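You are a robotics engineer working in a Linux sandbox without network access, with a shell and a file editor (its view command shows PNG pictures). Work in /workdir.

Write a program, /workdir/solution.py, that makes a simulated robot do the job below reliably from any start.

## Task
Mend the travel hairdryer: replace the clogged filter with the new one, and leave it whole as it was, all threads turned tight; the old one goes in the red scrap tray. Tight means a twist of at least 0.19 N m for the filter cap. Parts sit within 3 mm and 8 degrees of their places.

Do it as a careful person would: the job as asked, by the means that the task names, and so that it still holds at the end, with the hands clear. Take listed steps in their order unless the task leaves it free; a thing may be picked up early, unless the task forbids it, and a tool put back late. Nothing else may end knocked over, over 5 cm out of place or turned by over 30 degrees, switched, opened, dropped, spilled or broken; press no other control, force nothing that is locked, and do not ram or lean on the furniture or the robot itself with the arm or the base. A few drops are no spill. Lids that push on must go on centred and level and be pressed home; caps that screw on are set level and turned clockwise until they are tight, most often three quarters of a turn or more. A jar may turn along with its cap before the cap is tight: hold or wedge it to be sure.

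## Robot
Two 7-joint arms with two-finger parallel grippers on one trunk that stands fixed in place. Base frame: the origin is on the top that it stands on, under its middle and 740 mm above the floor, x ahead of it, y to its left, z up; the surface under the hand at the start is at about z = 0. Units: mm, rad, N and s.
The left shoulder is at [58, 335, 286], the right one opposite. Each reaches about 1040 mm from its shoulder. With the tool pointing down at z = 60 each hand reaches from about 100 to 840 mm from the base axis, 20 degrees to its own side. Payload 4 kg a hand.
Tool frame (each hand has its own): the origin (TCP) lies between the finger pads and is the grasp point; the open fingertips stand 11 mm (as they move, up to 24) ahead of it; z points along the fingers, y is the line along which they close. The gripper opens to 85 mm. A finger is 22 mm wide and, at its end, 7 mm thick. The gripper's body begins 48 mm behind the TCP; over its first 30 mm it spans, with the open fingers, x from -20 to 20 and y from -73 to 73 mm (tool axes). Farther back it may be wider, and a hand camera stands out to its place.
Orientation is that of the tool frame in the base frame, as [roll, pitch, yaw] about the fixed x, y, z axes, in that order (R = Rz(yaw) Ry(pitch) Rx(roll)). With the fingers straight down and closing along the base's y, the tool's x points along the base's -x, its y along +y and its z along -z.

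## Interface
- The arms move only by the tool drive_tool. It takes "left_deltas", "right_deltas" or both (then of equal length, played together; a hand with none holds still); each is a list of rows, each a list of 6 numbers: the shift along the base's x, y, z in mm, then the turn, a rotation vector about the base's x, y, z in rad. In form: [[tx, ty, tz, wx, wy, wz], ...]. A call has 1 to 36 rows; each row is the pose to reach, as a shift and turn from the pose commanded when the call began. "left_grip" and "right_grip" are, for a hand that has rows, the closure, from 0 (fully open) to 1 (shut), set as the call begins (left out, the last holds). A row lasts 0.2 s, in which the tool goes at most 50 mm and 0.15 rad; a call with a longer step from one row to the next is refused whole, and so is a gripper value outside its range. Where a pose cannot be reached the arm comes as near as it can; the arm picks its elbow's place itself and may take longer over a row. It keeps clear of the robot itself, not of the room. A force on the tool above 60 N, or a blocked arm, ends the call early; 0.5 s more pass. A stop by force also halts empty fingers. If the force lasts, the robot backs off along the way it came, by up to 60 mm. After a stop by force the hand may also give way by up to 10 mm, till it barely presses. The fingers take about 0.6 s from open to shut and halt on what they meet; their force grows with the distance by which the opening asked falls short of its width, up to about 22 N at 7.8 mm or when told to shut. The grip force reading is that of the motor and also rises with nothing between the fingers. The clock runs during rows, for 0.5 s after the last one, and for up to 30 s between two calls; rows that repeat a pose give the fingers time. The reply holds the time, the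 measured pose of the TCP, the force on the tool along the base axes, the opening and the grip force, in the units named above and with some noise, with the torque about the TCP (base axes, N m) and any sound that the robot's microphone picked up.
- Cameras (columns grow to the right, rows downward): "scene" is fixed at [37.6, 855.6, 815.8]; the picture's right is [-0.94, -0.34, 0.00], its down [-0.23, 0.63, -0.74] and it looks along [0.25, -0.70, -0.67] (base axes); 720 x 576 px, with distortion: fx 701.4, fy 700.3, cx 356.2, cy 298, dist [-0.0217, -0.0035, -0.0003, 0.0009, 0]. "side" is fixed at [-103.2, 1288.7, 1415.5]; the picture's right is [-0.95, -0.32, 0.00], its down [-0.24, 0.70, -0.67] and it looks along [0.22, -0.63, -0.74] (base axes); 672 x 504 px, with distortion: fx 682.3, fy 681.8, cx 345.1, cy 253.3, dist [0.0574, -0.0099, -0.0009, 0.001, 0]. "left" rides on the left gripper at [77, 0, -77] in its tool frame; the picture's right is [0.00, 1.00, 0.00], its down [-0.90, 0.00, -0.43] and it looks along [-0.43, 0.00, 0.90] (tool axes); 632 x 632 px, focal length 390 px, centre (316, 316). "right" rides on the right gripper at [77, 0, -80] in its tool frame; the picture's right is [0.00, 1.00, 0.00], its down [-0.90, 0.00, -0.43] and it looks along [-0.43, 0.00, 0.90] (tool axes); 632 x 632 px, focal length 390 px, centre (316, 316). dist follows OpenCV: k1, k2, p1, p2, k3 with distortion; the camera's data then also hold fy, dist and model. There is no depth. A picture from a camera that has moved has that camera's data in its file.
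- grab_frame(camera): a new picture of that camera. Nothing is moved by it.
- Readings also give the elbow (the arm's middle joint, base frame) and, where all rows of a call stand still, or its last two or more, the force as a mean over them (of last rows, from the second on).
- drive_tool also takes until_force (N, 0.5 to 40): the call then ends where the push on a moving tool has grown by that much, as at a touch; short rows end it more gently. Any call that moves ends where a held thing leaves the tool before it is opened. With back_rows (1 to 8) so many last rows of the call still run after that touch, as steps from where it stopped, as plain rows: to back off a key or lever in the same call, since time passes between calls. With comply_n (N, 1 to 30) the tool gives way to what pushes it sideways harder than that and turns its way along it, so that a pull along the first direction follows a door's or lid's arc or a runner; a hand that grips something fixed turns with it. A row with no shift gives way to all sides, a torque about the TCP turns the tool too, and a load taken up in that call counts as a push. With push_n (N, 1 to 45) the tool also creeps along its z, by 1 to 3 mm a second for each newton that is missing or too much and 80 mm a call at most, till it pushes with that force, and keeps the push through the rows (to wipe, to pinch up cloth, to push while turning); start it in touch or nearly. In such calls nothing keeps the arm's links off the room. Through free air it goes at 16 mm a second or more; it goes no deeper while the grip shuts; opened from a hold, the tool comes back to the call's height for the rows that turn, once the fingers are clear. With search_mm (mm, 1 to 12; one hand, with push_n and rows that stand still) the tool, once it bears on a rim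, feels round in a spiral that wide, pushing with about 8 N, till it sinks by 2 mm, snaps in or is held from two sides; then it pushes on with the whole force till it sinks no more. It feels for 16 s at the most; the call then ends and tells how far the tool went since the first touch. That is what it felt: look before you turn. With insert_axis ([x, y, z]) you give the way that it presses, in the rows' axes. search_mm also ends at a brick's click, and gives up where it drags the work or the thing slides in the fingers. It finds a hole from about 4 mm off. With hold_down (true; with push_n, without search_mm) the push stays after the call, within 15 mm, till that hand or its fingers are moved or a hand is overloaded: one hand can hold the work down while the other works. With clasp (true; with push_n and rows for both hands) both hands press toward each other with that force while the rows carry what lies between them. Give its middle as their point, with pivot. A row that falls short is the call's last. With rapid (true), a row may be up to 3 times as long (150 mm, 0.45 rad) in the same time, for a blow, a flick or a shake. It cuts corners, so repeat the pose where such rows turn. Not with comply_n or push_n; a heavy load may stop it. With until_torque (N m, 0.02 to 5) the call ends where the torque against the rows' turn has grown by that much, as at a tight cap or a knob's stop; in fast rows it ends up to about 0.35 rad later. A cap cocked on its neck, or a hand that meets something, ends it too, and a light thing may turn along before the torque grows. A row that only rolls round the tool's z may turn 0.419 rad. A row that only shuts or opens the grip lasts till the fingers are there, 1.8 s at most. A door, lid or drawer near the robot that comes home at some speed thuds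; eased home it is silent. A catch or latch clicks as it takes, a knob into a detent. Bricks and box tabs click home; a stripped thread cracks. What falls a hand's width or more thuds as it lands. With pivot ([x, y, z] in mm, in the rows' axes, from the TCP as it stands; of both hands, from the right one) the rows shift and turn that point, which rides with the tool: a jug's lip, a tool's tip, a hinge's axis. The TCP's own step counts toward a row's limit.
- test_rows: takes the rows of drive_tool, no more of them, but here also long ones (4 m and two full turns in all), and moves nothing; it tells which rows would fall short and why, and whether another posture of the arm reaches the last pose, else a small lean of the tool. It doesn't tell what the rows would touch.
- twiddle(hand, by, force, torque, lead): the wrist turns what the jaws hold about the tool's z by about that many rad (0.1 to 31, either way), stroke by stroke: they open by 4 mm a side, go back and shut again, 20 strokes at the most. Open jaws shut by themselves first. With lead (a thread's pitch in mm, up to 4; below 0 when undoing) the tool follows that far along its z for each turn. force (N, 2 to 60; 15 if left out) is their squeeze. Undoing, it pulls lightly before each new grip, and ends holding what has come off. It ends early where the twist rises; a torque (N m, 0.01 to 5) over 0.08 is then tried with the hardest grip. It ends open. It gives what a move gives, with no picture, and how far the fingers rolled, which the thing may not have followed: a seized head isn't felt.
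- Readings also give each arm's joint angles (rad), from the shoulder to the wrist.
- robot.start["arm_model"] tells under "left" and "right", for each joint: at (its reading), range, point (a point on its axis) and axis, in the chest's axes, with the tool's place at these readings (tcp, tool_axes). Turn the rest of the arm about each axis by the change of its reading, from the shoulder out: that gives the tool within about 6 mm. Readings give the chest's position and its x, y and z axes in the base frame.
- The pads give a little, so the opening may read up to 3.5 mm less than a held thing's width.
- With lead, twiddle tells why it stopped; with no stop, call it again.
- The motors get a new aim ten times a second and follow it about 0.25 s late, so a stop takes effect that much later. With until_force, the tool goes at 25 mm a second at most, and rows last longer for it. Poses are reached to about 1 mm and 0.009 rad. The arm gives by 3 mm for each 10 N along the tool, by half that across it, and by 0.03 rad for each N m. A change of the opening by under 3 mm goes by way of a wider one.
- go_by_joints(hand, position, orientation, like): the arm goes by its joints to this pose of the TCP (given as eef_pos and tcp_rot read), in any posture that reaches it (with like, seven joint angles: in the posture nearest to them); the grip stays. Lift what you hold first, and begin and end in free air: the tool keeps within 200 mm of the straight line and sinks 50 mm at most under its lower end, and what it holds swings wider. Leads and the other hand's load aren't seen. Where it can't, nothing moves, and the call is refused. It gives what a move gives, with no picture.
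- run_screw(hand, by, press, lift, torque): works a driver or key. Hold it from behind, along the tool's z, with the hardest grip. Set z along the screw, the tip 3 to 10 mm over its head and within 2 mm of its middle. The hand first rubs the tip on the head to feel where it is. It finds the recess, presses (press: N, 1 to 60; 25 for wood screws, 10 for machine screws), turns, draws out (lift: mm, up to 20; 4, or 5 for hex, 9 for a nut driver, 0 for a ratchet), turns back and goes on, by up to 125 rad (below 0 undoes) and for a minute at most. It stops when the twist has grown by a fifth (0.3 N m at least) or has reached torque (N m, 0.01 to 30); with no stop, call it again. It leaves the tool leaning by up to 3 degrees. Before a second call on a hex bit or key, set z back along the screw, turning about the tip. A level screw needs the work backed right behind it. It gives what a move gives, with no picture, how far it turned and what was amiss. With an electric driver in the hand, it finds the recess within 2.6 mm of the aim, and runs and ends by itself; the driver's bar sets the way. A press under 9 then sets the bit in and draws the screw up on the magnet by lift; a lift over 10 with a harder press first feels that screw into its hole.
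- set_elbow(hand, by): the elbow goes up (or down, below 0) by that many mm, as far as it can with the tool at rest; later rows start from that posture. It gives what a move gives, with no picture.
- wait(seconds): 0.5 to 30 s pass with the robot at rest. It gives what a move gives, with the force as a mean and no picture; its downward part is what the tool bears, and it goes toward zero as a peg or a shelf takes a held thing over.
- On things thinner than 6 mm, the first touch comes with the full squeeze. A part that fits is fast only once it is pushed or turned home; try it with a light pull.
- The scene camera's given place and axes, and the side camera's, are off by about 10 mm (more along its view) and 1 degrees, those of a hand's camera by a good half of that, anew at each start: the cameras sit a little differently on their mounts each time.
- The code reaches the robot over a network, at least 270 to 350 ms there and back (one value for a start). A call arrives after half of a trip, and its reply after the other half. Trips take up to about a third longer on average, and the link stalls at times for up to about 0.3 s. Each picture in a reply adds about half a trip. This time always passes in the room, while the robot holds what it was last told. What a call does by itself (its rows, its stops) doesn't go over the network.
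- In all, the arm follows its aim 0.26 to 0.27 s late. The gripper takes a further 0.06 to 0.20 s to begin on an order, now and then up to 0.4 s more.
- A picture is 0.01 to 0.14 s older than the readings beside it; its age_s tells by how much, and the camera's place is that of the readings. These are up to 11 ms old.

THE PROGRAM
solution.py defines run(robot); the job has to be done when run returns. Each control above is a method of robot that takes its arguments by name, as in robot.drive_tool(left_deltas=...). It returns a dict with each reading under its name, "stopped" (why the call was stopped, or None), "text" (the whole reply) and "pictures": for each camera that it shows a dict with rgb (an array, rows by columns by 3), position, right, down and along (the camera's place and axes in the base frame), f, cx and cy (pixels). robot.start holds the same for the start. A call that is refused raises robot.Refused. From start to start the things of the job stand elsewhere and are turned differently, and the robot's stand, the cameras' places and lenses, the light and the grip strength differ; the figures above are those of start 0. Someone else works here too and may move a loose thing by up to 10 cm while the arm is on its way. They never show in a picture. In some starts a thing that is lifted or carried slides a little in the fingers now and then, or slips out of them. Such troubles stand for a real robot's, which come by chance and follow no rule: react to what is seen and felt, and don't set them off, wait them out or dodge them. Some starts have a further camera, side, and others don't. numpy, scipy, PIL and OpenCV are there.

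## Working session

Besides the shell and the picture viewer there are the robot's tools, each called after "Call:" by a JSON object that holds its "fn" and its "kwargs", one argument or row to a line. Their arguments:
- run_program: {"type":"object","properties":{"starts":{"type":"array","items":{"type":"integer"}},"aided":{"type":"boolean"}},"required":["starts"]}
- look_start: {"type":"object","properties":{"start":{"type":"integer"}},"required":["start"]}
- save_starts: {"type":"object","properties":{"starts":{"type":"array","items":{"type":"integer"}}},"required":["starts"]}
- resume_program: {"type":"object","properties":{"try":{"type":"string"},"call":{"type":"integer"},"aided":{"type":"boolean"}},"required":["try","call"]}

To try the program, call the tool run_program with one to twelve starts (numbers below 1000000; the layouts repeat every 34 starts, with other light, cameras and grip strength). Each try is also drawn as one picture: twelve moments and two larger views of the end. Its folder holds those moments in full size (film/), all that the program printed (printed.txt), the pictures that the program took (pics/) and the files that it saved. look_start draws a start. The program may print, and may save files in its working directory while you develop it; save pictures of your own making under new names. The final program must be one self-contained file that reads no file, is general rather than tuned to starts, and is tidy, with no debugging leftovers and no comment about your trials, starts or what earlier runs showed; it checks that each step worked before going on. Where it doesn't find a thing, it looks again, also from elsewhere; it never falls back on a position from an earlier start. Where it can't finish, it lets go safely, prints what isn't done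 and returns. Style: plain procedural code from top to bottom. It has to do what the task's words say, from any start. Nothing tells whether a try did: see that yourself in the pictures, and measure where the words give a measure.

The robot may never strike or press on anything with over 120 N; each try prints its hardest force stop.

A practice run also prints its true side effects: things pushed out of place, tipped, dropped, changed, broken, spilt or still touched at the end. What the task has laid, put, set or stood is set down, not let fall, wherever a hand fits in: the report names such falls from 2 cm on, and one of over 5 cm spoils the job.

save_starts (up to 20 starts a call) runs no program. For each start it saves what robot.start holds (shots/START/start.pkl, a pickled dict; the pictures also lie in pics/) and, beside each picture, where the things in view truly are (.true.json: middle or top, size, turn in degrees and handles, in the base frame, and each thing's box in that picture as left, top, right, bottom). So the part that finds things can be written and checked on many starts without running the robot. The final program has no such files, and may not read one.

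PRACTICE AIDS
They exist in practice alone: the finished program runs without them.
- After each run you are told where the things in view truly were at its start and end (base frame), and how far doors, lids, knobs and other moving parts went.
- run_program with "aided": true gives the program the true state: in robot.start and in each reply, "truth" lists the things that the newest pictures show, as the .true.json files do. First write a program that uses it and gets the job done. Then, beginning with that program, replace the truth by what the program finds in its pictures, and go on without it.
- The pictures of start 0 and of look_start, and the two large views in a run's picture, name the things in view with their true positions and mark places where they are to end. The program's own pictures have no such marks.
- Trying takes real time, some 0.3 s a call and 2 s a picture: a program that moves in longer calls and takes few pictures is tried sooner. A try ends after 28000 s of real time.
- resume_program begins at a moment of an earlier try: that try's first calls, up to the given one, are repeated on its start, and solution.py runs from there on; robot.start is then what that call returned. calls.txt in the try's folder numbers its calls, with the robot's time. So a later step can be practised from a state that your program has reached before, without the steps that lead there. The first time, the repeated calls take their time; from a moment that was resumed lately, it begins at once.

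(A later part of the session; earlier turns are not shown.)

Call:
{"fn": "run_program", "kwargs": {
  "starts": [1,6,12,19,7,26],
  "aided": true
}}

```text
start 1: the program ran to its end; ended at 975 s after 423 calls; force stops 0; side effects: none; picture: runs/022_start1/film.png
truly, at the start (base frame, mm): new filter middle [165.0, 219.0, 11.0], turned 170.0 degrees; filter cap middle [203.0, 303.0, 151.0], turned 0.0 degrees; clogged filter middle [203.0, 303.0, 149.0], turned 0.0 degrees; scrap tray top [175.0, 101.0, 4.0], turned -87.0 degrees; dryer leaflet middle [508.0, 188.0, 133.0], turned -88.0 degrees; long pin row middle [265.0, -17.0, 14.0], turned -94.0 degrees; long pin row middle [265.0, -62.0, 14.0], turned -90.0 degrees; travel dryer middle [268.0, 303.0, 77.0], turned 0.0 degrees; short pin row middle [265.0, -107.0, 14.0], turned -86.0 degrees; red scrap tray middle [175.0, 101.0, 13.0], turned -87.0 degrees; long pin row middle [182.0, -37.0, 14.0], turned -94.0 degrees; long pin row middle [265.0, -152.0, 14.0], turned -94.0 degrees; short pin row middle [265.0, -197.0, 14.0], turned -90.0 degrees; brush body middle [182.0, -197.0, 7.0], turned -90.0 degrees; long pin row middle [265.0, -242.0, 14.0], turned -86.0 degrees; hairbrush leaflet middle [581.0, -267.0, 133.0], turned -90.0 degrees
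truly, at the end (base frame, mm): new filter middle [203.0, 303.0, 149.0], turned -27.0 degrees; filter cap middle [204.0, 303.0, 151.0], turned -11.0 degrees; clogged filter middle [172.0, 102.0, 15.0], turned -42.0 degrees; scrap tray top [175.0, 101.0, 4.0], turned -87.0 degrees; travel dryer middle [269.0, 303.0, 77.0], turned 0.0 degrees; red scrap tray middle [175.0, 101.0, 13.0], turned -87.0 degrees; dryer leaflet middle [508.0, 188.0, 133.0], turned -88.0 degrees; long pin row middle [265.0, -17.0, 14.0], turned -94.0 degrees; long pin row middle [182.0, -37.0, 14.0], turned -94.0 degrees
Setback: the new filter had tumbled
Setback: the new filter stands on its head
Setback: the new filter had tumbled
Setback: the new filter had tumbled
Setback: the new filter has moved
Setback: the cap had tumbled
Setback: the cap is not where it was
Setback: the cap had tumbled
Setback: the cap stands on its head
Setback: the cap had tumbled
Setback: the cap stands on its head
Setback: the fingers missed the cap
Setback: the cap had tumbled
Setback: the cap has moved

start 6: the program ran to its end; ended at 756 s after 339 calls; force stops 0; side effects: none; picture: runs/022_start6/film.png
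truly, at the start (base frame, mm): new filter middle [330.0, 428.0, 11.0], turned -6.0 degrees; filter cap middle [153.0, 553.0, 151.0], turned 0.0 degrees; clogged filter middle [153.0, 553.0, 149.0], turned 0.0 degrees; scrap tray top [200.0, 403.0, 4.0], turned -96.0 degrees; travel dryer middle [218.0, 553.0, 77.0], turned 0.0 degrees; hairbrush leaflet middle [531.0, -17.0, 133.0], turned -90.0 degrees; long pin row middle [215.0, 8.0, 14.0], turned -86.0 degrees; short pin row middle [215.0, 53.0, 14.0], turned -90.0 degrees; long pin row middle [215.0, 98.0, 14.0], turned -94.0 degrees; brush grip middle [213.0, -85.0, 9.0], turned -85.0 degrees; short pin row middle [215.0, 143.0, 14.0], turned -86.0 degrees; long pin row middle [215.0, 188.0, 14.0], turned -90.0 degrees; brush body middle [132.0, 53.0, 7.0], turned -90.0 degrees; long pin row middle [215.0, 233.0, 14.0], turned -94.0 degrees; red scrap tray middle [200.0, 403.0, 13.0], turned -96.0 degrees; peg block middle [207.0, -192.0, 10.0], turned -90.0 degrees
truly, at the end (base frame, mm): new filter middle [153.0, 553.0, 149.0], turned 100.0 degrees; filter cap middle [154.0, 553.0, 151.0], turned 120.0 degrees; clogged filter middle [202.0, 405.0, 15.0], turned -68.0 degrees; scrap tray top [200.0, 403.0, 4.0], turned -96.0 degrees; travel dryer middle [219.0, 553.0, 77.0], turned 1.0 degrees; red scrap tray middle [200.0, 403.0, 13.0], turned -96.0 degrees; dryer leaflet middle [513.0, 436.0, 133.0], turned -92.0 degrees; peg block middle [207.0, -192.0, 10.0], turned -90.0 degrees; long pin row middle [215.0, 233.0, 14.0], turned -94.0 degrees; long pin row middle [132.0, 213.0, 14.0], turned -94.0 degrees
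Setback: the new filter had tumbled
Setback: the new filter stands on its head
Setback: the new filter had tumbled
Setback: the new filter had tumbled
Setback: the new filter is not where it was
Setback: the cap had tumbled
Setback: the cap stands on its head
Setback: the cap had tumbled
Setback: the cap had tumbled

start 12: the program ran to its end; ended at 738 s after 331 calls; force stops 0; side effects: none; picture: runs/022_start12/film.png
truly, at the start (base frame, mm): new filter middle [272.0, 171.0, 11.0], turned -93.0 degrees; filter cap middle [203.0, 303.0, 151.0], turned 0.0 degrees; clogged filter middle [203.0, 303.0, 149.0], turned 0.0 degrees; scrap tray top [141.0, 190.0, 4.0], turned -109.0 degrees; long pin row middle [265.0, -17.0, 14.0], turned -94.0 degrees; long pin row middle [265.0, -62.0, 14.0], turned -90.0 degrees; short pin row middle [265.0, -107.0, 14.0], turned -86.0 degrees; dryer leaflet middle [568.0, 190.0, 133.0], turned -90.0 degrees; long pin row middle [265.0, -152.0, 14.0], turned -94.0 degrees; long pin row middle [182.0, -37.0, 14.0], turned -94.0 degrees; travel dryer middle [268.0, 303.0, 77.0], turned 0.0 degrees; short pin row middle [265.0, -197.0, 14.0], turned -90.0 degrees; brush body middle [182.0, -197.0, 7.0], turned -90.0 degrees; long pin row middle [265.0, -242.0, 14.0], turned -86.0 degrees; hairbrush leaflet middle [581.0, -267.0, 133.0], turned -90.0 degrees; red scrap tray middle [141.0, 190.0, 13.0], turned -109.0 degrees
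truly, at the end (base frame, mm): new filter middle [204.0, 302.0, 149.0], turned -110.0 degrees; filter cap middle [204.0, 303.0, 151.0], turned -118.0 degrees; clogged filter middle [141.0, 191.0, 15.0], turned -36.0 degrees; scrap tray top [142.0, 190.0, 4.0], turned -109.0 degrees; travel dryer middle [269.0, 303.0, 77.0], turned 0.0 degrees; red scrap tray middle [142.0, 190.0, 13.0], turned -109.0 degrees; dryer leaflet middle [568.0, 190.0, 133.0], turned -90.0 degrees; long pin row middle [265.0, -17.0, 14.0], turned -94.0 degrees; long pin row middle [182.0, -37.0, 14.0], turned -94.0 degrees
Setback: the new filter had tumbled
Setback: the new filter stands on its head
Setback: the new filter had tumbled
Setback: the new filter had tumbled
Setback: the right hand did not get to [233.  74.  69.]
Setback: the right hand did not get to [233.  74.  69.]
Setback: the cap has to be taken again from straight above
Setback: the cap stands on its head
Setback: the cap had tumbled
Setback: the cap had tumbled
Setback: the cap has moved

start 19: the program ran to its end; ended at 244 s after 97 calls; force stops 0; side effects: none; picture: runs/022_start19/film.png
truly, at the start (base frame, mm): new filter middle [348.0, 477.0, 11.0], turned 77.0 degrees; filter cap middle [153.0, 553.0, 151.0], turned 0.0 degrees; clogged filter middle [153.0, 553.0, 149.0], turned 0.0 degrees; scrap tray top [205.0, 365.0, 4.0], turned -73.0 degrees; travel dryer middle [218.0, 553.0, 77.0], turned 0.0 degrees; hairbrush leaflet middle [531.0, -17.0, 133.0], turned -90.0 degrees; short pin row middle [215.0, 53.0, 14.0], turned -90.0 degrees; long pin row middle [215.0, 98.0, 14.0], turned -94.0 degrees; long pin row middle [215.0, 8.0, 14.0], turned -86.0 degrees; short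 pin row middle [215.0, 143.0, 14.0], turned -86.0 degrees; long pin row middle [215.0, 188.0, 14.0], turned -90.0 degrees
truly, at the end (base frame, mm): new filter middle [322.0, 564.0, 11.0], turned 81.0 degrees; filter cap middle [2.0, 575.0, 16.0], turned -135.0 degrees; clogged filter middle [207.0, 362.0, 15.0], turned -42.0 degrees; scrap tray top [205.0, 365.0, 4.0], turned -73.0 degrees; dryer leaflet middle [510.0, 440.0, 133.0], turned -92.0 degrees; travel dryer middle [219.0, 553.0, 77.0], turned 1.0 degrees; red scrap tray middle [205.0, 365.0, 13.0], turned -73.0 degrees; long pin row middle [215.0, 233.0, 14.0], turned -94.0 degrees; long pin row middle [215.0, 188.0, 14.0], turned -90.0 degrees; peg block middle [207.0, -192.0, 10.0], turned -90.0 degrees; long pin row middle [132.0, 213.0, 14.0], turned -94.0 degrees
Setback: the fingers missed the new filter
Setback: no hand gets at the new filter
Setback: no hand gets at the new filter
Setback: no hand gets at the new filter
Setback: no hand gets at the new filter
Setback: no hand gets at the new filter
Setback: no hand gets at the new filter
Setback: no hand gets at the new filter
Setback: no hand gets at the new filter
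Setback: no hand gets at the new filter
Setback: no hand gets at the new filter
Setback: no hand gets at the new filter
Setback: no hand gets at the new filter
Setback: no hand gets at the new filter
Not done: fit the new filter
Not done: screw the cap on tight

start 7: the program ran to its end; ended at 210 s after 80 calls; force stops 1, the hardest at 65 N; side effects: none; picture: runs/022_start7/film.png
truly, at the start (base frame, mm): new filter middle [334.0, 229.0, 11.0], turned -91.0 degrees; filter cap middle [203.0, 303.0, 151.0], turned 0.0 degrees; clogged filter middle [203.0, 303.0, 149.0], turned 0.0 degrees; scrap tray top [178.0, 127.0, 4.0], turned -79.0 degrees; long pin row middle [265.0, -17.0, 14.0], turned -94.0 degrees; long pin row middle [265.0, -62.0, 14.0], turned -90.0 degrees; travel dryer middle [268.0, 303.0, 77.0], turned 0.0 degrees; short pin row middle [265.0, -107.0, 14.0], turned -86.0 degrees; dryer leaflet middle [582.0, 189.0, 133.0], turned -90.0 degrees; long pin row middle [265.0, -152.0, 14.0], turned -94.0 degrees; long pin row middle [182.0, -37.0, 14.0], turned -94.0 degrees; short pin row middle [265.0, -197.0, 14.0], turned -90.0 degrees; red scrap tray middle [178.0, 127.0, 13.0], turned -79.0 degrees; hairbrush leaflet middle [581.0, -267.0, 133.0], turned -90.0 degrees; brush body middle [182.0, -197.0, 7.0], turned -90.0 degrees; long pin row middle [265.0, -242.0, 14.0], turned -86.0 degrees
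truly, at the end (base frame, mm): new filter middle [334.0, 229.0, 11.0], turned -91.0 degrees; filter cap middle [203.0, 303.0, 151.0], turned 0.0 degrees; clogged filter middle [203.0, 303.0, 149.0], turned 0.0 degrees; scrap tray top [178.0, 127.0, 4.0], turned -79.0 degrees; travel dryer middle [268.0, 303.0, 77.0], turned 0.0 degrees; peg block middle [257.0, -442.0, 10.0], turned -90.0 degrees; dryer leaflet middle [582.0, 189.0, 133.0], turned -90.0 degrees
Setback: the dryer, the new filter or the tray is not to be seen
Setback: the dryer, the new filter or the tray is not to be seen
Not done: find the dryer, the new filter and the tray
Not done: take the cap off
Not done: put the clogged filter in the tray
Not done: fit the new filter
Not done: screw the cap on tight

start 26: the program ran to its end; ended at 488 s after 196 calls; force stops 7, the hardest at 69 N; side effects: none; picture: runs/022_start26/film.png
truly, at the start (base frame, mm): new filter middle [153.0, 629.0, 11.0], turned 77.0 degrees; filter cap middle [153.0, 553.0, 151.0], turned 0.0 degrees; clogged filter middle [153.0, 553.0, 149.0], turned 0.0 degrees; scrap tray top [189.0, 419.0, 4.0], turned -71.0 degrees; hairbrush leaflet middle [531.0, -17.0, 133.0], turned -90.0 degrees; long pin row middle [215.0, 8.0, 14.0], turned -86.0 degrees; short pin row middle [215.0, 53.0, 14.0], turned -90.0 degrees; long pin row middle [215.0, 98.0, 14.0], turned -94.0 degrees; brush grip middle [213.0, -85.0, 9.0], turned -85.0 degrees; travel dryer middle [218.0, 553.0, 77.0], turned 0.0 degrees; short pin row middle [215.0, 143.0, 14.0], turned -86.0 degrees; long pin row middle [215.0, 188.0, 14.0], turned -90.0 degrees; brush body middle [132.0, 53.0, 7.0], turned -90.0 degrees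; peg block middle [207.0, -192.0, 10.0], turned -90.0 degrees; long pin row middle [215.0, 233.0, 14.0], turned -94.0 degrees; long pin row middle [132.0, 213.0, 14.0], turned -94.0 degrees
truly, at the end (base frame, mm): new filter middle [296.0, 450.0, 19.0], turned 10.0 degrees; filter cap middle [33.0, 583.0, 16.0], turned -136.0 degrees; clogged filter middle [193.0, 418.0, 15.0], turned -48.0 degrees; scrap tray top [189.0, 419.0, 4.0], turned -71.0 degrees; travel dryer middle [218.0, 554.0, 77.0], turned 1.0 degrees; peg block middle [207.0, -192.0, 10.0], turned -90.0 degrees
Setback: the new filter is not to be seen
Setback: no hand gets at the new filter
Setback: no hand gets at the new filter
Setback: no hand gets at the new filter
Setback: no hand gets at the new filter
Setback: no hand gets at the new filter
Setback: no hand gets at the new filter
Setback: no hand gets at the new filter
Setback: no hand gets at the new filter
Setback: no hand gets at the new filter
Setback: no hand gets at the new filter
Setback: no hand gets at the new filter
Setback: no hand gets at the new filter
Setback: no hand gets at the new filter
Not done: fit the new filter
Not done: screw the cap on tight
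```

```bash
cd /workdir && ls && wc -l prog.py && ls runs | tail -30
```

```text
__pycache__
aided.py
devlib.py
devtail.py
droptail.py
e1.py
e10.py
e11.py
e12.py
e13.py
e14.py
e15.py
e16.py
e2.py
e3.py
e4.py
e5.py
e6.py
e7.py
e8.py
e9.py
edit.py
exptail.py
gm.py
gp.py
kin.py
lg.py
mont.py
my
patch1.py
pics
prog.py
prog_v1.py
prog_v2.py
runlib.py
runs
shots
solution.py
st.py
start0
summ.py
summ2.py
tl.py
tumbletail.py
vis.py
vis0.py
1080 prog.py
017_start32
017_start33
017_start41
017_start43
017_start49
017_start57
018_start10
018_start12
018_start14
018_start16
018_start18
018_start19
018_start2
018_start24
018_start25
018_start30
018_start33
018_start6
019_start1
019_start12
019_start19
019_start6
020_start12
021_start12
022_start1
022_start12
022_start19
022_start26
022_start6
022_start7
```

```bash
cd /workdir && sed -n 1,420p prog.py
```

```text
"""Replace the clogged filter of the travel hairdryer and screw its cap back on tight.

The hand cameras find the round parts by their concentric edges and are calibrated on the
cap.  Each step looks before it acts, checks its result and is tried again after a setback.
Lengths are in mm and angles in rad, in the base frame.
"""
from types import SimpleNamespace

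import cv2
import numpy as np
from scipy.ndimage import map_coordinates
from scipy.optimize import least_squares, minimize
from scipy.spatial.transform import Rotation

HANDS = ("left", "right")
UP = np.array([0.0, 0.0, 1.0])
PINCH = np.array([0.0, 0.0, 15.0])  # where the fingertips bear on a part, in the tool frame
WRIST = 309.5  # from the TCP back to the wrist
CARRY_Z, AIM_Z, LOOK_Z, SURVEY_Z = 220.0, 260.0, 300.0, 400.0
NECK_Z = 144.0  # top of the dryer's threaded neck
TRAY_FLOOR, TRAY_RIM, TRAY_SIZE = 4.0, 25.0, (108.0, 83.0)
LEANS = np.radians([0, 8, -8, 16, -16, 24, -24, 32, -32])
STEEPEST = np.radians([-58, 32])  # the leans at which the hand still clears the table
MOUNT_SPREAD = np.array([4.0, 4.0, 4.0, 0.01, 0.01, 0.01])
TIGHT = 0.35  # N m

# seat: height of the underside in the dryer; pinch: depth of the grasp under the top face;
# rings: radii of the edges on the top face; chance: the ring score that other things reach;
# faintest: the part's own score in poor light; tone: brightness of the face against the table;
# contrast: its brightness against the part's own rim.
CAP = SimpleNamespace(name="cap", radius=28.5, height=31.5, seat=135.0, pinch=20.0,
                      rings=(4.9, 8.35, 10.0, 12.85, 14.5, 17.35, 19.05, 21.7),
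                      chance=0.4, faintest=0.45, tone=(0.0, 0.85), contrast=(0.6, 9.0))
NEW = SimpleNamespace(name="new filter", radius=19.0, height=22.0, seat=138.0, pinch=7.5,
                      rings=(16.3, 19.1),
                      chance=0.9, faintest=0.75, tone=(0.6, 9.0), contrast=(0.66, 9.0))
OLD = SimpleNamespace(name="clogged filter", radius=19.0, height=22.0, seat=138.0, pinch=7.5,
                      rings=(16.3, 19.1),
                      chance=0.9, faintest=0.75, tone=(0.2, 1.5), contrast=(0.0, 0.8))
WELL = SimpleNamespace(name="empty well", radius=19.0, height=0.0, seat=137.2,
                       rings=(5.0, 6.2, 10.0, 11.2, 15.0, 16.2),
                       chance=0.9, faintest=0.75, tone=(0.0, 1.5), contrast=(0.0, 99.0))
# What shows of a part that stands on its head: the cap's grille from within, the filter's wider
# rim; lead is the least ratio of its ring score to that of the top face.
UNDERSIDE = {CAP.name: SimpleNamespace(**{**vars(CAP), "height": 2.0, "lead": 0.88}),
             NEW.name: SimpleNamespace(**{**vars(NEW), "rings": (15.1, 19.1), "lead": 1.15})}

job = SimpleNamespace()


class Setback(Exception):
    """Something is not as it should be; the step starts over."""


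# ---------------------------------------------------------------- geometry

def unit(angle):
    return np.array([np.cos(angle), np.sin(angle), 0.0])


def wrap(angle):
    return (angle + np.pi) % (2 * np.pi) - np.pi


def apart(a, b):
    """Horizontal distance between two points."""
    return float(np.hypot(a[0] - b[0], a[1] - b[1]))


def bearing(origin, p):
    return np.arctan2(p[1] - origin[1], p[0] - origin[0])


def at_height(p, z):
    return np.array([p[0], p[1], z])


def frame(yaw, lean=0.0):
    """Tool axes with the fingers down, the camera toward yaw and the hand leaning that way."""
    return Rotation.from_euler("xyz", [np.pi, lean, yaw]).as_matrix()


def yaw_and_lean(axes):
    return np.arctan2(axes[1, 1], axes[0, 1]) + np.pi / 2, np.arcsin(-axes[2, 0])


# ---------------------------------------------------------------- pictures

def look(hand):
    pic = job.robot.grab_frame(camera=hand)["pictures"][hand]
    return SimpleNamespace(
        hand=hand, rgb=pic["rgb"], eye=np.array(pic["position"], float), f=pic["f"],
        axes=np.column_stack([pic["right"], pic["down"], pic["along"]]),
        lens=np.array([[pic["f"], 0, pic["cx"]], [0, pic["f"], pic["cy"]], [0, 0, 1]]),
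        tone=np.median(pic["rgb"][:370:4, ::4]))


def camera(shot, mount=None):
    """Place and axes of the camera, corrected for how it really sits on its mount."""
    mount = job.mount[shot.hand] if mount is None else mount
    return shot.eye + shot.axes @ mount[:3], shot.axes @ Rotation.from_rotvec(mount[3:]).as_matrix()


def flatten(shot, middle, half, res):
    """The picture as a map of the level plane through middle: columns along x, rows along y."""
    eye, axes = camera(shot)
    n = int(half / res)
    corner = middle - [n * res, n * res, 0]
    warp = shot.lens @ axes.T @ np.column_stack([[res, 0, 0], [0, res, 0], corner - eye])
    flags = cv2.INTER_CUBIC | cv2.WARP_INVERSE_MAP
    return np.float32(cv2.warpPerspective(shot.rgb, warp, (2 * n + 1, 2 * n + 1), flags=flags))


def footprint(shot, z):
    """Middle, half width and resolution of what the picture shows of the plane at z."""
    eye, axes = camera(shot)
    ray = axes @ [0, -0.15, 1]
    res = (eye[2] - z) / shot.f
    return eye + ray * (z - eye[2]) / ray[2], 420 * res, res


def off_centre(shot, p):
    """How far p is from the part of the picture that the fingers leave free."""
    eye, axes = camera(shot)
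    ray = axes.T @ (p - eye)
    return np.linalg.norm(ray / np.linalg.norm(ray) - [0, -0.2, 0.98])


def edge_field(flat):
    """Edges as complex numbers of twice their direction, evened out for local contrast."""
    smooth = cv2.GaussianBlur(np.sqrt(flat * 255), (0, 0), 1.0)
    slope = (cv2.Sobel(smooth, -1, 1, 0) + 1j * cv2.Sobel(smooth, -1, 0, 1)) / 8
    power = cv2.GaussianBlur((abs(slope) ** 2).mean(2), (0, 0), 4)
    return (slope ** 2).mean(2) / (power + 2.25)


def blur(field, sigma):
    return cv2.GaussianBlur(field.real, (0, 0), sigma) + 1j * cv2.GaussianBlur(field.imag, (0, 0), sigma)


def pixel_offsets(n):
    return np.arange(-n, n + 1) + 1j * np.arange(-n, n + 1)[:, None]


def ring_map(field, radii):
    """For each pixel, how well the edges around it follow circles of these radii."""
    offsets = pixel_offsets(int(max(radii)) + 4)
    weight = sum(np.exp(-0.5 * (abs(offsets) - r) ** 2) for r in radii)
    kernel = weight / weight.sum() * np.exp(2j * np.angle(offsets))
    return sum(cv2.filter2D(np.float32(f), -1, k, borderType=cv2.BORDER_CONSTANT)
               for f, k in ((field.real, kernel.real), (field.imag, kernel.imag)))


def measure(shot, part, guess, reach, rise):
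    """Fit the part's top face within reach of guess, and within rise of its height.

    In the result, level is the face's middle if it is at the guessed height, and top is
    that middle with the height taken from the apparent size.
    """
    eye, axes = camera(shot)
    ray = guess - eye
    res = 0.9 * np.linalg.norm(ray) / shot.f
    flat = flatten(shot, guess, reach + 1.3 * part.radius + 6 * res, res)
    field, radii = edge_field(flat), np.array(part.rings) / res
    n, k = len(flat) // 2, int(reach / res) + 1
    starts = []
    spread = rise / -ray[2]
    for scale in np.linspace(1 - spread, 1 + spread, 2 * int(np.ceil(spread * radii[-1])) + 1):
        scores = ring_map(field, radii * scale)[n - k:n + k + 1, n - k:n + k + 1]
        row, col = np.unravel_index(scores.argmax(), scores.shape)
        starts.append((scores.max(), [col - k, row - k, scale * radii[-1], scale * radii[-1]]))
    start = np.array(max(starts)[1])

    circles = np.concatenate([r / part.rings[-1] * np.exp(1j * np.arange(0, 2 * np.pi, 0.8 / r))
                              for r in part.rings])
    heading = np.exp(1j * bearing(eye, guess))
    normals = np.conj(circles * heading / abs(circles)) ** 2
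    smooth = blur(field, 0.7)

    def misfit(v):
        z = complex(n + v[0], n + v[1]) + heading * (v[2] * circles.real + 1j * v[3] * circles.imag)
        return -(map_coordinates(smooth, [z.imag, z.real], order=1) * normals).real.mean()

    play = np.array([2.5, 2.5, 0.15 * start[2], 0.08 * start[3]])
    options = dict(initial_simplex=np.vstack([start, start + 0.7 * np.eye(4)]), xatol=0.02, fatol=1e-3)
    fit = minimize(misfit, start, method="Nelder-Mead", options=options,
                   bounds=list(zip(start - play, start + play)))
    x, y, along, across = fit.x
    level = guess + [x * res, y * res, 0]
    top = eye + (level - eye) * radii[-1] / across
    offsets = (pixel_offsets(n) - complex(x, y)) * part.rings[-1] / across
    r = abs(offsets)
    wires = (field * np.exp(-2j * np.angle(offsets))).real[(r > 4) & (r < 12)].mean()
    face, rim = np.median(flat[r < 14]), np.median(flat[abs(r - 17.7) < 0.5 + res / 2])
    oval = abs(along / across - 1)
    return SimpleNamespace(
        shot=shot, level=level, top=top, in_camera=axes.T @ (top - eye), score=-fit.fun, oval=oval, wires=wires,
        tilt=oval / max(apart(level, eye) / -ray[2], 0.3), tone=face / shot.tone, contrast=face / (rim + 1))


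def shows(seen, part):
    """Whether the part is where it is expected, be it in shadow or partly hidden."""
    return seen.score > part.faintest and seen.oval < 0.15 and (part is WELL or seen.wires < 0.55)


def resembles(seen, part):
    """Whether something found anywhere looks like this part and no other."""
    return (seen.score > part.chance + 0.05 and seen.oval < 0.08 and seen.wires < 0.55
            and part.tone[0] <= seen.tone < part.tone[1]
            and part.contrast[0] <= seen.contrast < part.contrast[1])


def accounted_for(p):
    """Whether another part is known to be at this place, or a close look found nothing there."""
    return any(apart(p, q) < 20 for q in [*job.place.values(), *job.vacant])


def candidates(shot, part, z):
    """The places in one picture where the part may have its top face at height z."""
    middle, half, res = footprint(shot, z)
    scores = ring_map(edge_field(flatten(shot, middle, half, res)), np.array(part.rings) / res)
    n, found = len(scores) // 2, []
    for _ in range(5):
        row, col = np.unravel_index(scores.argmax(), scores.shape)
        cv2.circle(scores, (int(col), int(row)), int(part.radius / res), 0, -1)
        seen = measure(shot, part, middle + [(col - n) * res, (row - n) * res, 0], reach=3, rise=0)
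        if resembles(seen, part) and not accounted_for(seen.level):
            found.append(seen)
    return found


def find_round(shots, part, z):
    """The sightings of the part on which the pictures agree best; empty if there is doubt."""
    views = [candidates(shot, part, z) for shot in shots]
    best, evidence = [], 0.45
    for first in sum(views, []):
        near = ([s for s in view if apart(s.level, first.level) < 20] for view in views)
        group = [max(n, key=lambda s: s.score) for n in near if n]
        total = sum(s.score - part.chance for s in group)
        if total > evidence:
            best, evidence = group, total
    return best


def is_red(flat):
    return flat[..., 0] > 1.5 * flat[..., 1:].max(2) + 5


def find_tray(shots, tolerance):
    """Middle and yaw of the red outline nearest to the tray in size, or None."""
    best = None
    for shot in shots:
        middle, half, res = footprint(shot, 0.0)
        flats = [flatten(shot, at_height(middle, z), half, res) for z in (0.0, TRAY_RIM)]
        red = is_red(flats[0]) & is_red(flats[1])
        for outline in cv2.findContours(np.uint8(red), cv2.RETR_EXTERNAL, cv2.CHAIN_APPROX_SIMPLE)[0]:
            centre, size, turn = cv2.minAreaRect(outline)
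            misfit = abs(np.sort(size)[::-1] * res - TRAY_SIZE).sum()
            if misfit < tolerance:
                tolerance = misfit
                best = SimpleNamespace(
                    middle=at_height(middle[:2] + (np.array(centre) - len(red) // 2) * res, TRAY_FLOOR),
                    yaw=np.radians(turn + 90 * (size[1] > size[0])))
    return best


def handle_yaw(shots):
    """Direction from the dryer's axis in which all pictures show its teal and black handle."""
    votes = 1.0
    for shot in shots:
        flat = flatten(shot, at_height(job.axis, 130.0), 150, 2.0)
        dark = np.float32((flat[..., 0] < 0.5 * shot.tone) & (flat.max(2) > 0))
        rays = cv2.warpPolar(dark, (75, 180), (75, 75), 75, cv2.INTER_LINEAR)[:, 20:70].mean(1)
        votes = votes * (0.2 + np.mean([np.roll(rays, k) for k in range(-5, 6)], axis=0))
    return np.radians(2.0 * np.argmax(votes))


def bare_table(shots, middle, half, res):
    """Map of the radius of plain table or tray that at least one picture shows around each point."""
    bare = 0.0
    for shot in shots:
        flat = cv2.GaussianBlur(flatten(shot, middle, half, res), (0, 0), 1.0)
        smooth = cv2.morphologyEx(flat, cv2.MORPH_GRADIENT, np.ones((3, 3))).max(2) < 0.12 * shot.tone
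        plain = (smooth & (flat.min(2) > 0.45 * shot.tone) & (flat.max(2) < 1.5 * shot.tone)) | is_red(flat)
        bare = np.maximum(bare, res * cv2.distanceTransform(np.uint8(plain), cv2.DIST_L2, 3))
    return bare


def outline_scores(shot, field, part, middles, yaw):
    """For middles close together: how well the edges follow the part lying with its axis along yaw."""
    eye, axes = camera(shot)

    def pixels(points):
        rays = (points - eye) @ axes @ shot.lens.T
        return np.float32(rays[:, :2] / rays[:, 2:])

    turns = np.arange(0, 2 * np.pi, np.pi / 12)[:, None]
    rim = middles.mean(0) + part.radius * (np.cos(turns) * unit(yaw + np.pi / 2) + np.sin(turns) * UP)
    rims = np.vstack([rim + end * part.height * unit(yaw) for end in (-0.5, 0.5)])
    corners = cv2.convexHull(pixels(rims))[:, 0] @ [1, 1j]
    sides, shifts = np.roll(corners, -1) - corners, pixels(middles) @ [1, 1j]
    z = corners + sides * np.linspace(0.1, 0.9, 5)[:, None] + (shifts - shifts.mean())[:, None, None]
    edges = map_coordinates(field, [z.imag, z.real], order=1).mean(1)
    return -(edges @ (np.conj(sides) ** 2 / abs(sides))).real / abs(sides).sum()


def new_things(shots, part):
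    """Places that were bare at the start and are covered in all of these pictures, likeliest first."""
    half, res = 450, 2.0
    middle = at_height(job.axis, part.radius)
    in_view = sum(flatten(shot, middle, half, res).max(2) > 0 for shot in shots) >= 2
    covered = in_view & (bare_table(shots, middle, half, res) < 3)
    covered &= bare_table(job.survey, at_height(middle, 0.0), half, res) > 4
    sigma = part.radius / res / 2
    blobs = cv2.GaussianBlur(np.float32(covered), (0, 0), sigma)
    blobs -= cv2.GaussianBlur(blobs, (0, 0), 2 * sigma)
    for _ in range(4):
        row, col = np.unravel_index(blobs.argmax(), blobs.shape)
        cv2.circle(blobs, (int(col), int(row)), int(3 * sigma), 0, -1)
        yield middle + [col * res - half, row * res - half, 0]


def find_lying(shots, part):
    """Middle and axis of the part if the pictures show it lying on its side, else None."""
    fields = [blur(edge_field(np.float32(shot.rgb)), 1.3) for shot in shots]
    grid = np.mgrid[-8:9, -8:9, 0:1].reshape(3, -1).T
    best, evidence = None, 0.95
    for middle in new_things(shots, part):
        views, yaw = sorted(zip(shots, fields), key=lambda view: off_centre(view[0], middle))[:3], 0.0
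        for step, turn in ((3.0, np.pi / 13), (0.7, 0.03)):
            middles, yaws = middle + step * grid, yaw + turn * np.arange(-6, 7)
            scores = np.mean([[outline_scores(*view, part, middles, y) for y in yaws] for view in views], axis=0)
            row, col = np.unravel_index(scores.argmax(), scores.shape)
            yaw, middle = yaws[row], middles[col]
        print("    lying", np.round(middle), np.round(np.degrees(yaw)), round(scores.max(), 2))
        if scores.max() > evidence and not accounted_for(middle):
            best, evidence = (middle, unit(yaw)), scores.max()
    return best


def calibrate():
    """Fit the camera mounts so that the sightings in each group agree; return the groups' places."""
    guesses = np.array([group[0].level for group in job.sightings])

    def errors(v):
        mounts = dict(zip(HANDS, v[:12].reshape(2, 6) * MOUNT_SPREAD))
        places = v[12:].reshape(-1, 3)
        out = [v[:12], (places[:, 2] - guesses[:, 2]) / 0.3]
        for place, group in zip(places, job.sightings):
            for seen in group:
                eye, axes = camera(seen.shot, mounts[seen.shot.hand])
                due = axes.T @ (place - eye)
                distance, by_size = np.linalg.norm(due), np.linalg.norm(seen.in_camera)
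                out.append((due - seen.in_camera * distance / by_size) / (0.2 + 0.001 * distance))
                out.append([(distance - by_size) / (0.3 + (distance / 170) ** 4)])
        return np.concatenate(out)

    fit = least_squares(errors, np.r_[np.zeros(12), guesses.ravel()], loss="soft_l1", f_scale=2.0)
    job.mount = dict(zip(HANDS, fit.x[:12].reshape(2, 6) * MOUNT_SPREAD))
    return fit.x[12:].reshape(-1, 3)


# ---------------------------------------------------------------- room for the hand

def hand_points(opening):
    """Points on the outside of fingers, gripper, wrist and camera, in the tool frame."""
    h = opening / 2
    fingers = [(x, y, z) for x in (-11, 0, 11) for y, z in ((h, 21), (h + 8, 21), (h + 10, 0), (h + 16, -15))]
    body = [(x, y, z) for x in (-20, 20) for y, z in ((h + 24, -30), (63 + h / 4, -48), (63 + h / 4, -78))]
    wrist = [(r * np.cos(a), r * np.sin(a), z) for a in np.arange(7) * np.pi / 6
             for r, z in ((30, -48), (40, -75), (42, -105), (45, -140), (46, -190), (46, -240), (46, -300))]
    lens = [(x, 20, z) for x in (55, 80, 105) for z in (-65, -100)]
    bracket = [(x, y, z) for x in (45, 90) for y in (0, 45) for z in (-145, -175)]
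    half = np.array(fingers + body + wrist + lens + bracket, float)
    return np.vstack([half, half * [1, -1, 1]])


def obstacles(skip=None):
    """What stands on the table, each as an upright wall: its two ends, half thickness and height."""
    axis, along = job.axis, unit(job.handle)
    walls = [(axis, axis, 33, 170), (axis, axis + 145 * along, 24, 146), (axis, axis + 85 * along, 48, 10)]
    walls += [(s, s, 62, 340) for s in job.shoulder.values()] + [(0 * UP, 0 * UP, 70, 1000)]
    walls += [(p, p, 20, 30) for p in job.blocked]
    if job.tray:
        a, b = TRAY_SIZE[0] / 2 * unit(job.tray.yaw), TRAY_SIZE[1] / 2 * unit(job.tray.yaw + np.pi / 2)
        corners = job.tray.middle + np.array([a + b, a - b, -a - b, b - a])
        walls += [(corners[i], corners[i - 1], 2, TRAY_RIM) for i in range(4)]
    for part in (CAP, NEW, OLD):
        if part is not skip and part.name in job.place:
            top = job.place[part.name]
            walls.append((top, top, part.radius, top[2]))
    return walls


def clearance(points, walls):
    """Distance of each point from the nearest wall, below zero inside it."""
    nearest = np.full(len(points), 1000.0)
    for a, b, thickness, height in walls:
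        span, offset = (b - a)[:2], points[:, :2] - a[:2]
        share = np.clip(offset @ span / max(span @ span, 1e-9), 0, 1)
        beside = np.linalg.norm(offset - share[:, None] * span, axis=1) - thickness
        above = points[:, 2] - height
        outside = np.hypot(np.maximum(beside, 0), np.maximum(above, 0))
        nearest = np.minimum(nearest, outside + np.minimum(np.maximum(beside, above), 0))
    return nearest


def in_range(hand, p, axes):
    """Whether the arm spans to this pose and the carrying height above it, not from the far side."""
    wrists = [q - WRIST * axes[:, 2] for q in (p, at_height(p, CARRY_Z))]
    return axes[0, 2] > -0.45 and all(255 < np.linalg.norm(w - job.shoulder[hand]) < 715 for w in wrists)


def postures(part, position_for, hands, leans, suits=lambda axes: True):
    """Hands and tool axes with room to work on the part, best first; position_for gives the TCP."""
    points, walls, found = hand_points(2 * part.radius + 18), obstacles(skip=part), []
    front = max(end[0] for wall in walls for end in wall[:2])  # what stands beyond is not known
    for hand in hands:
        outward = bearing(job.shoulder[hand], position_for(frame(0)))
        for lean in leans:
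```

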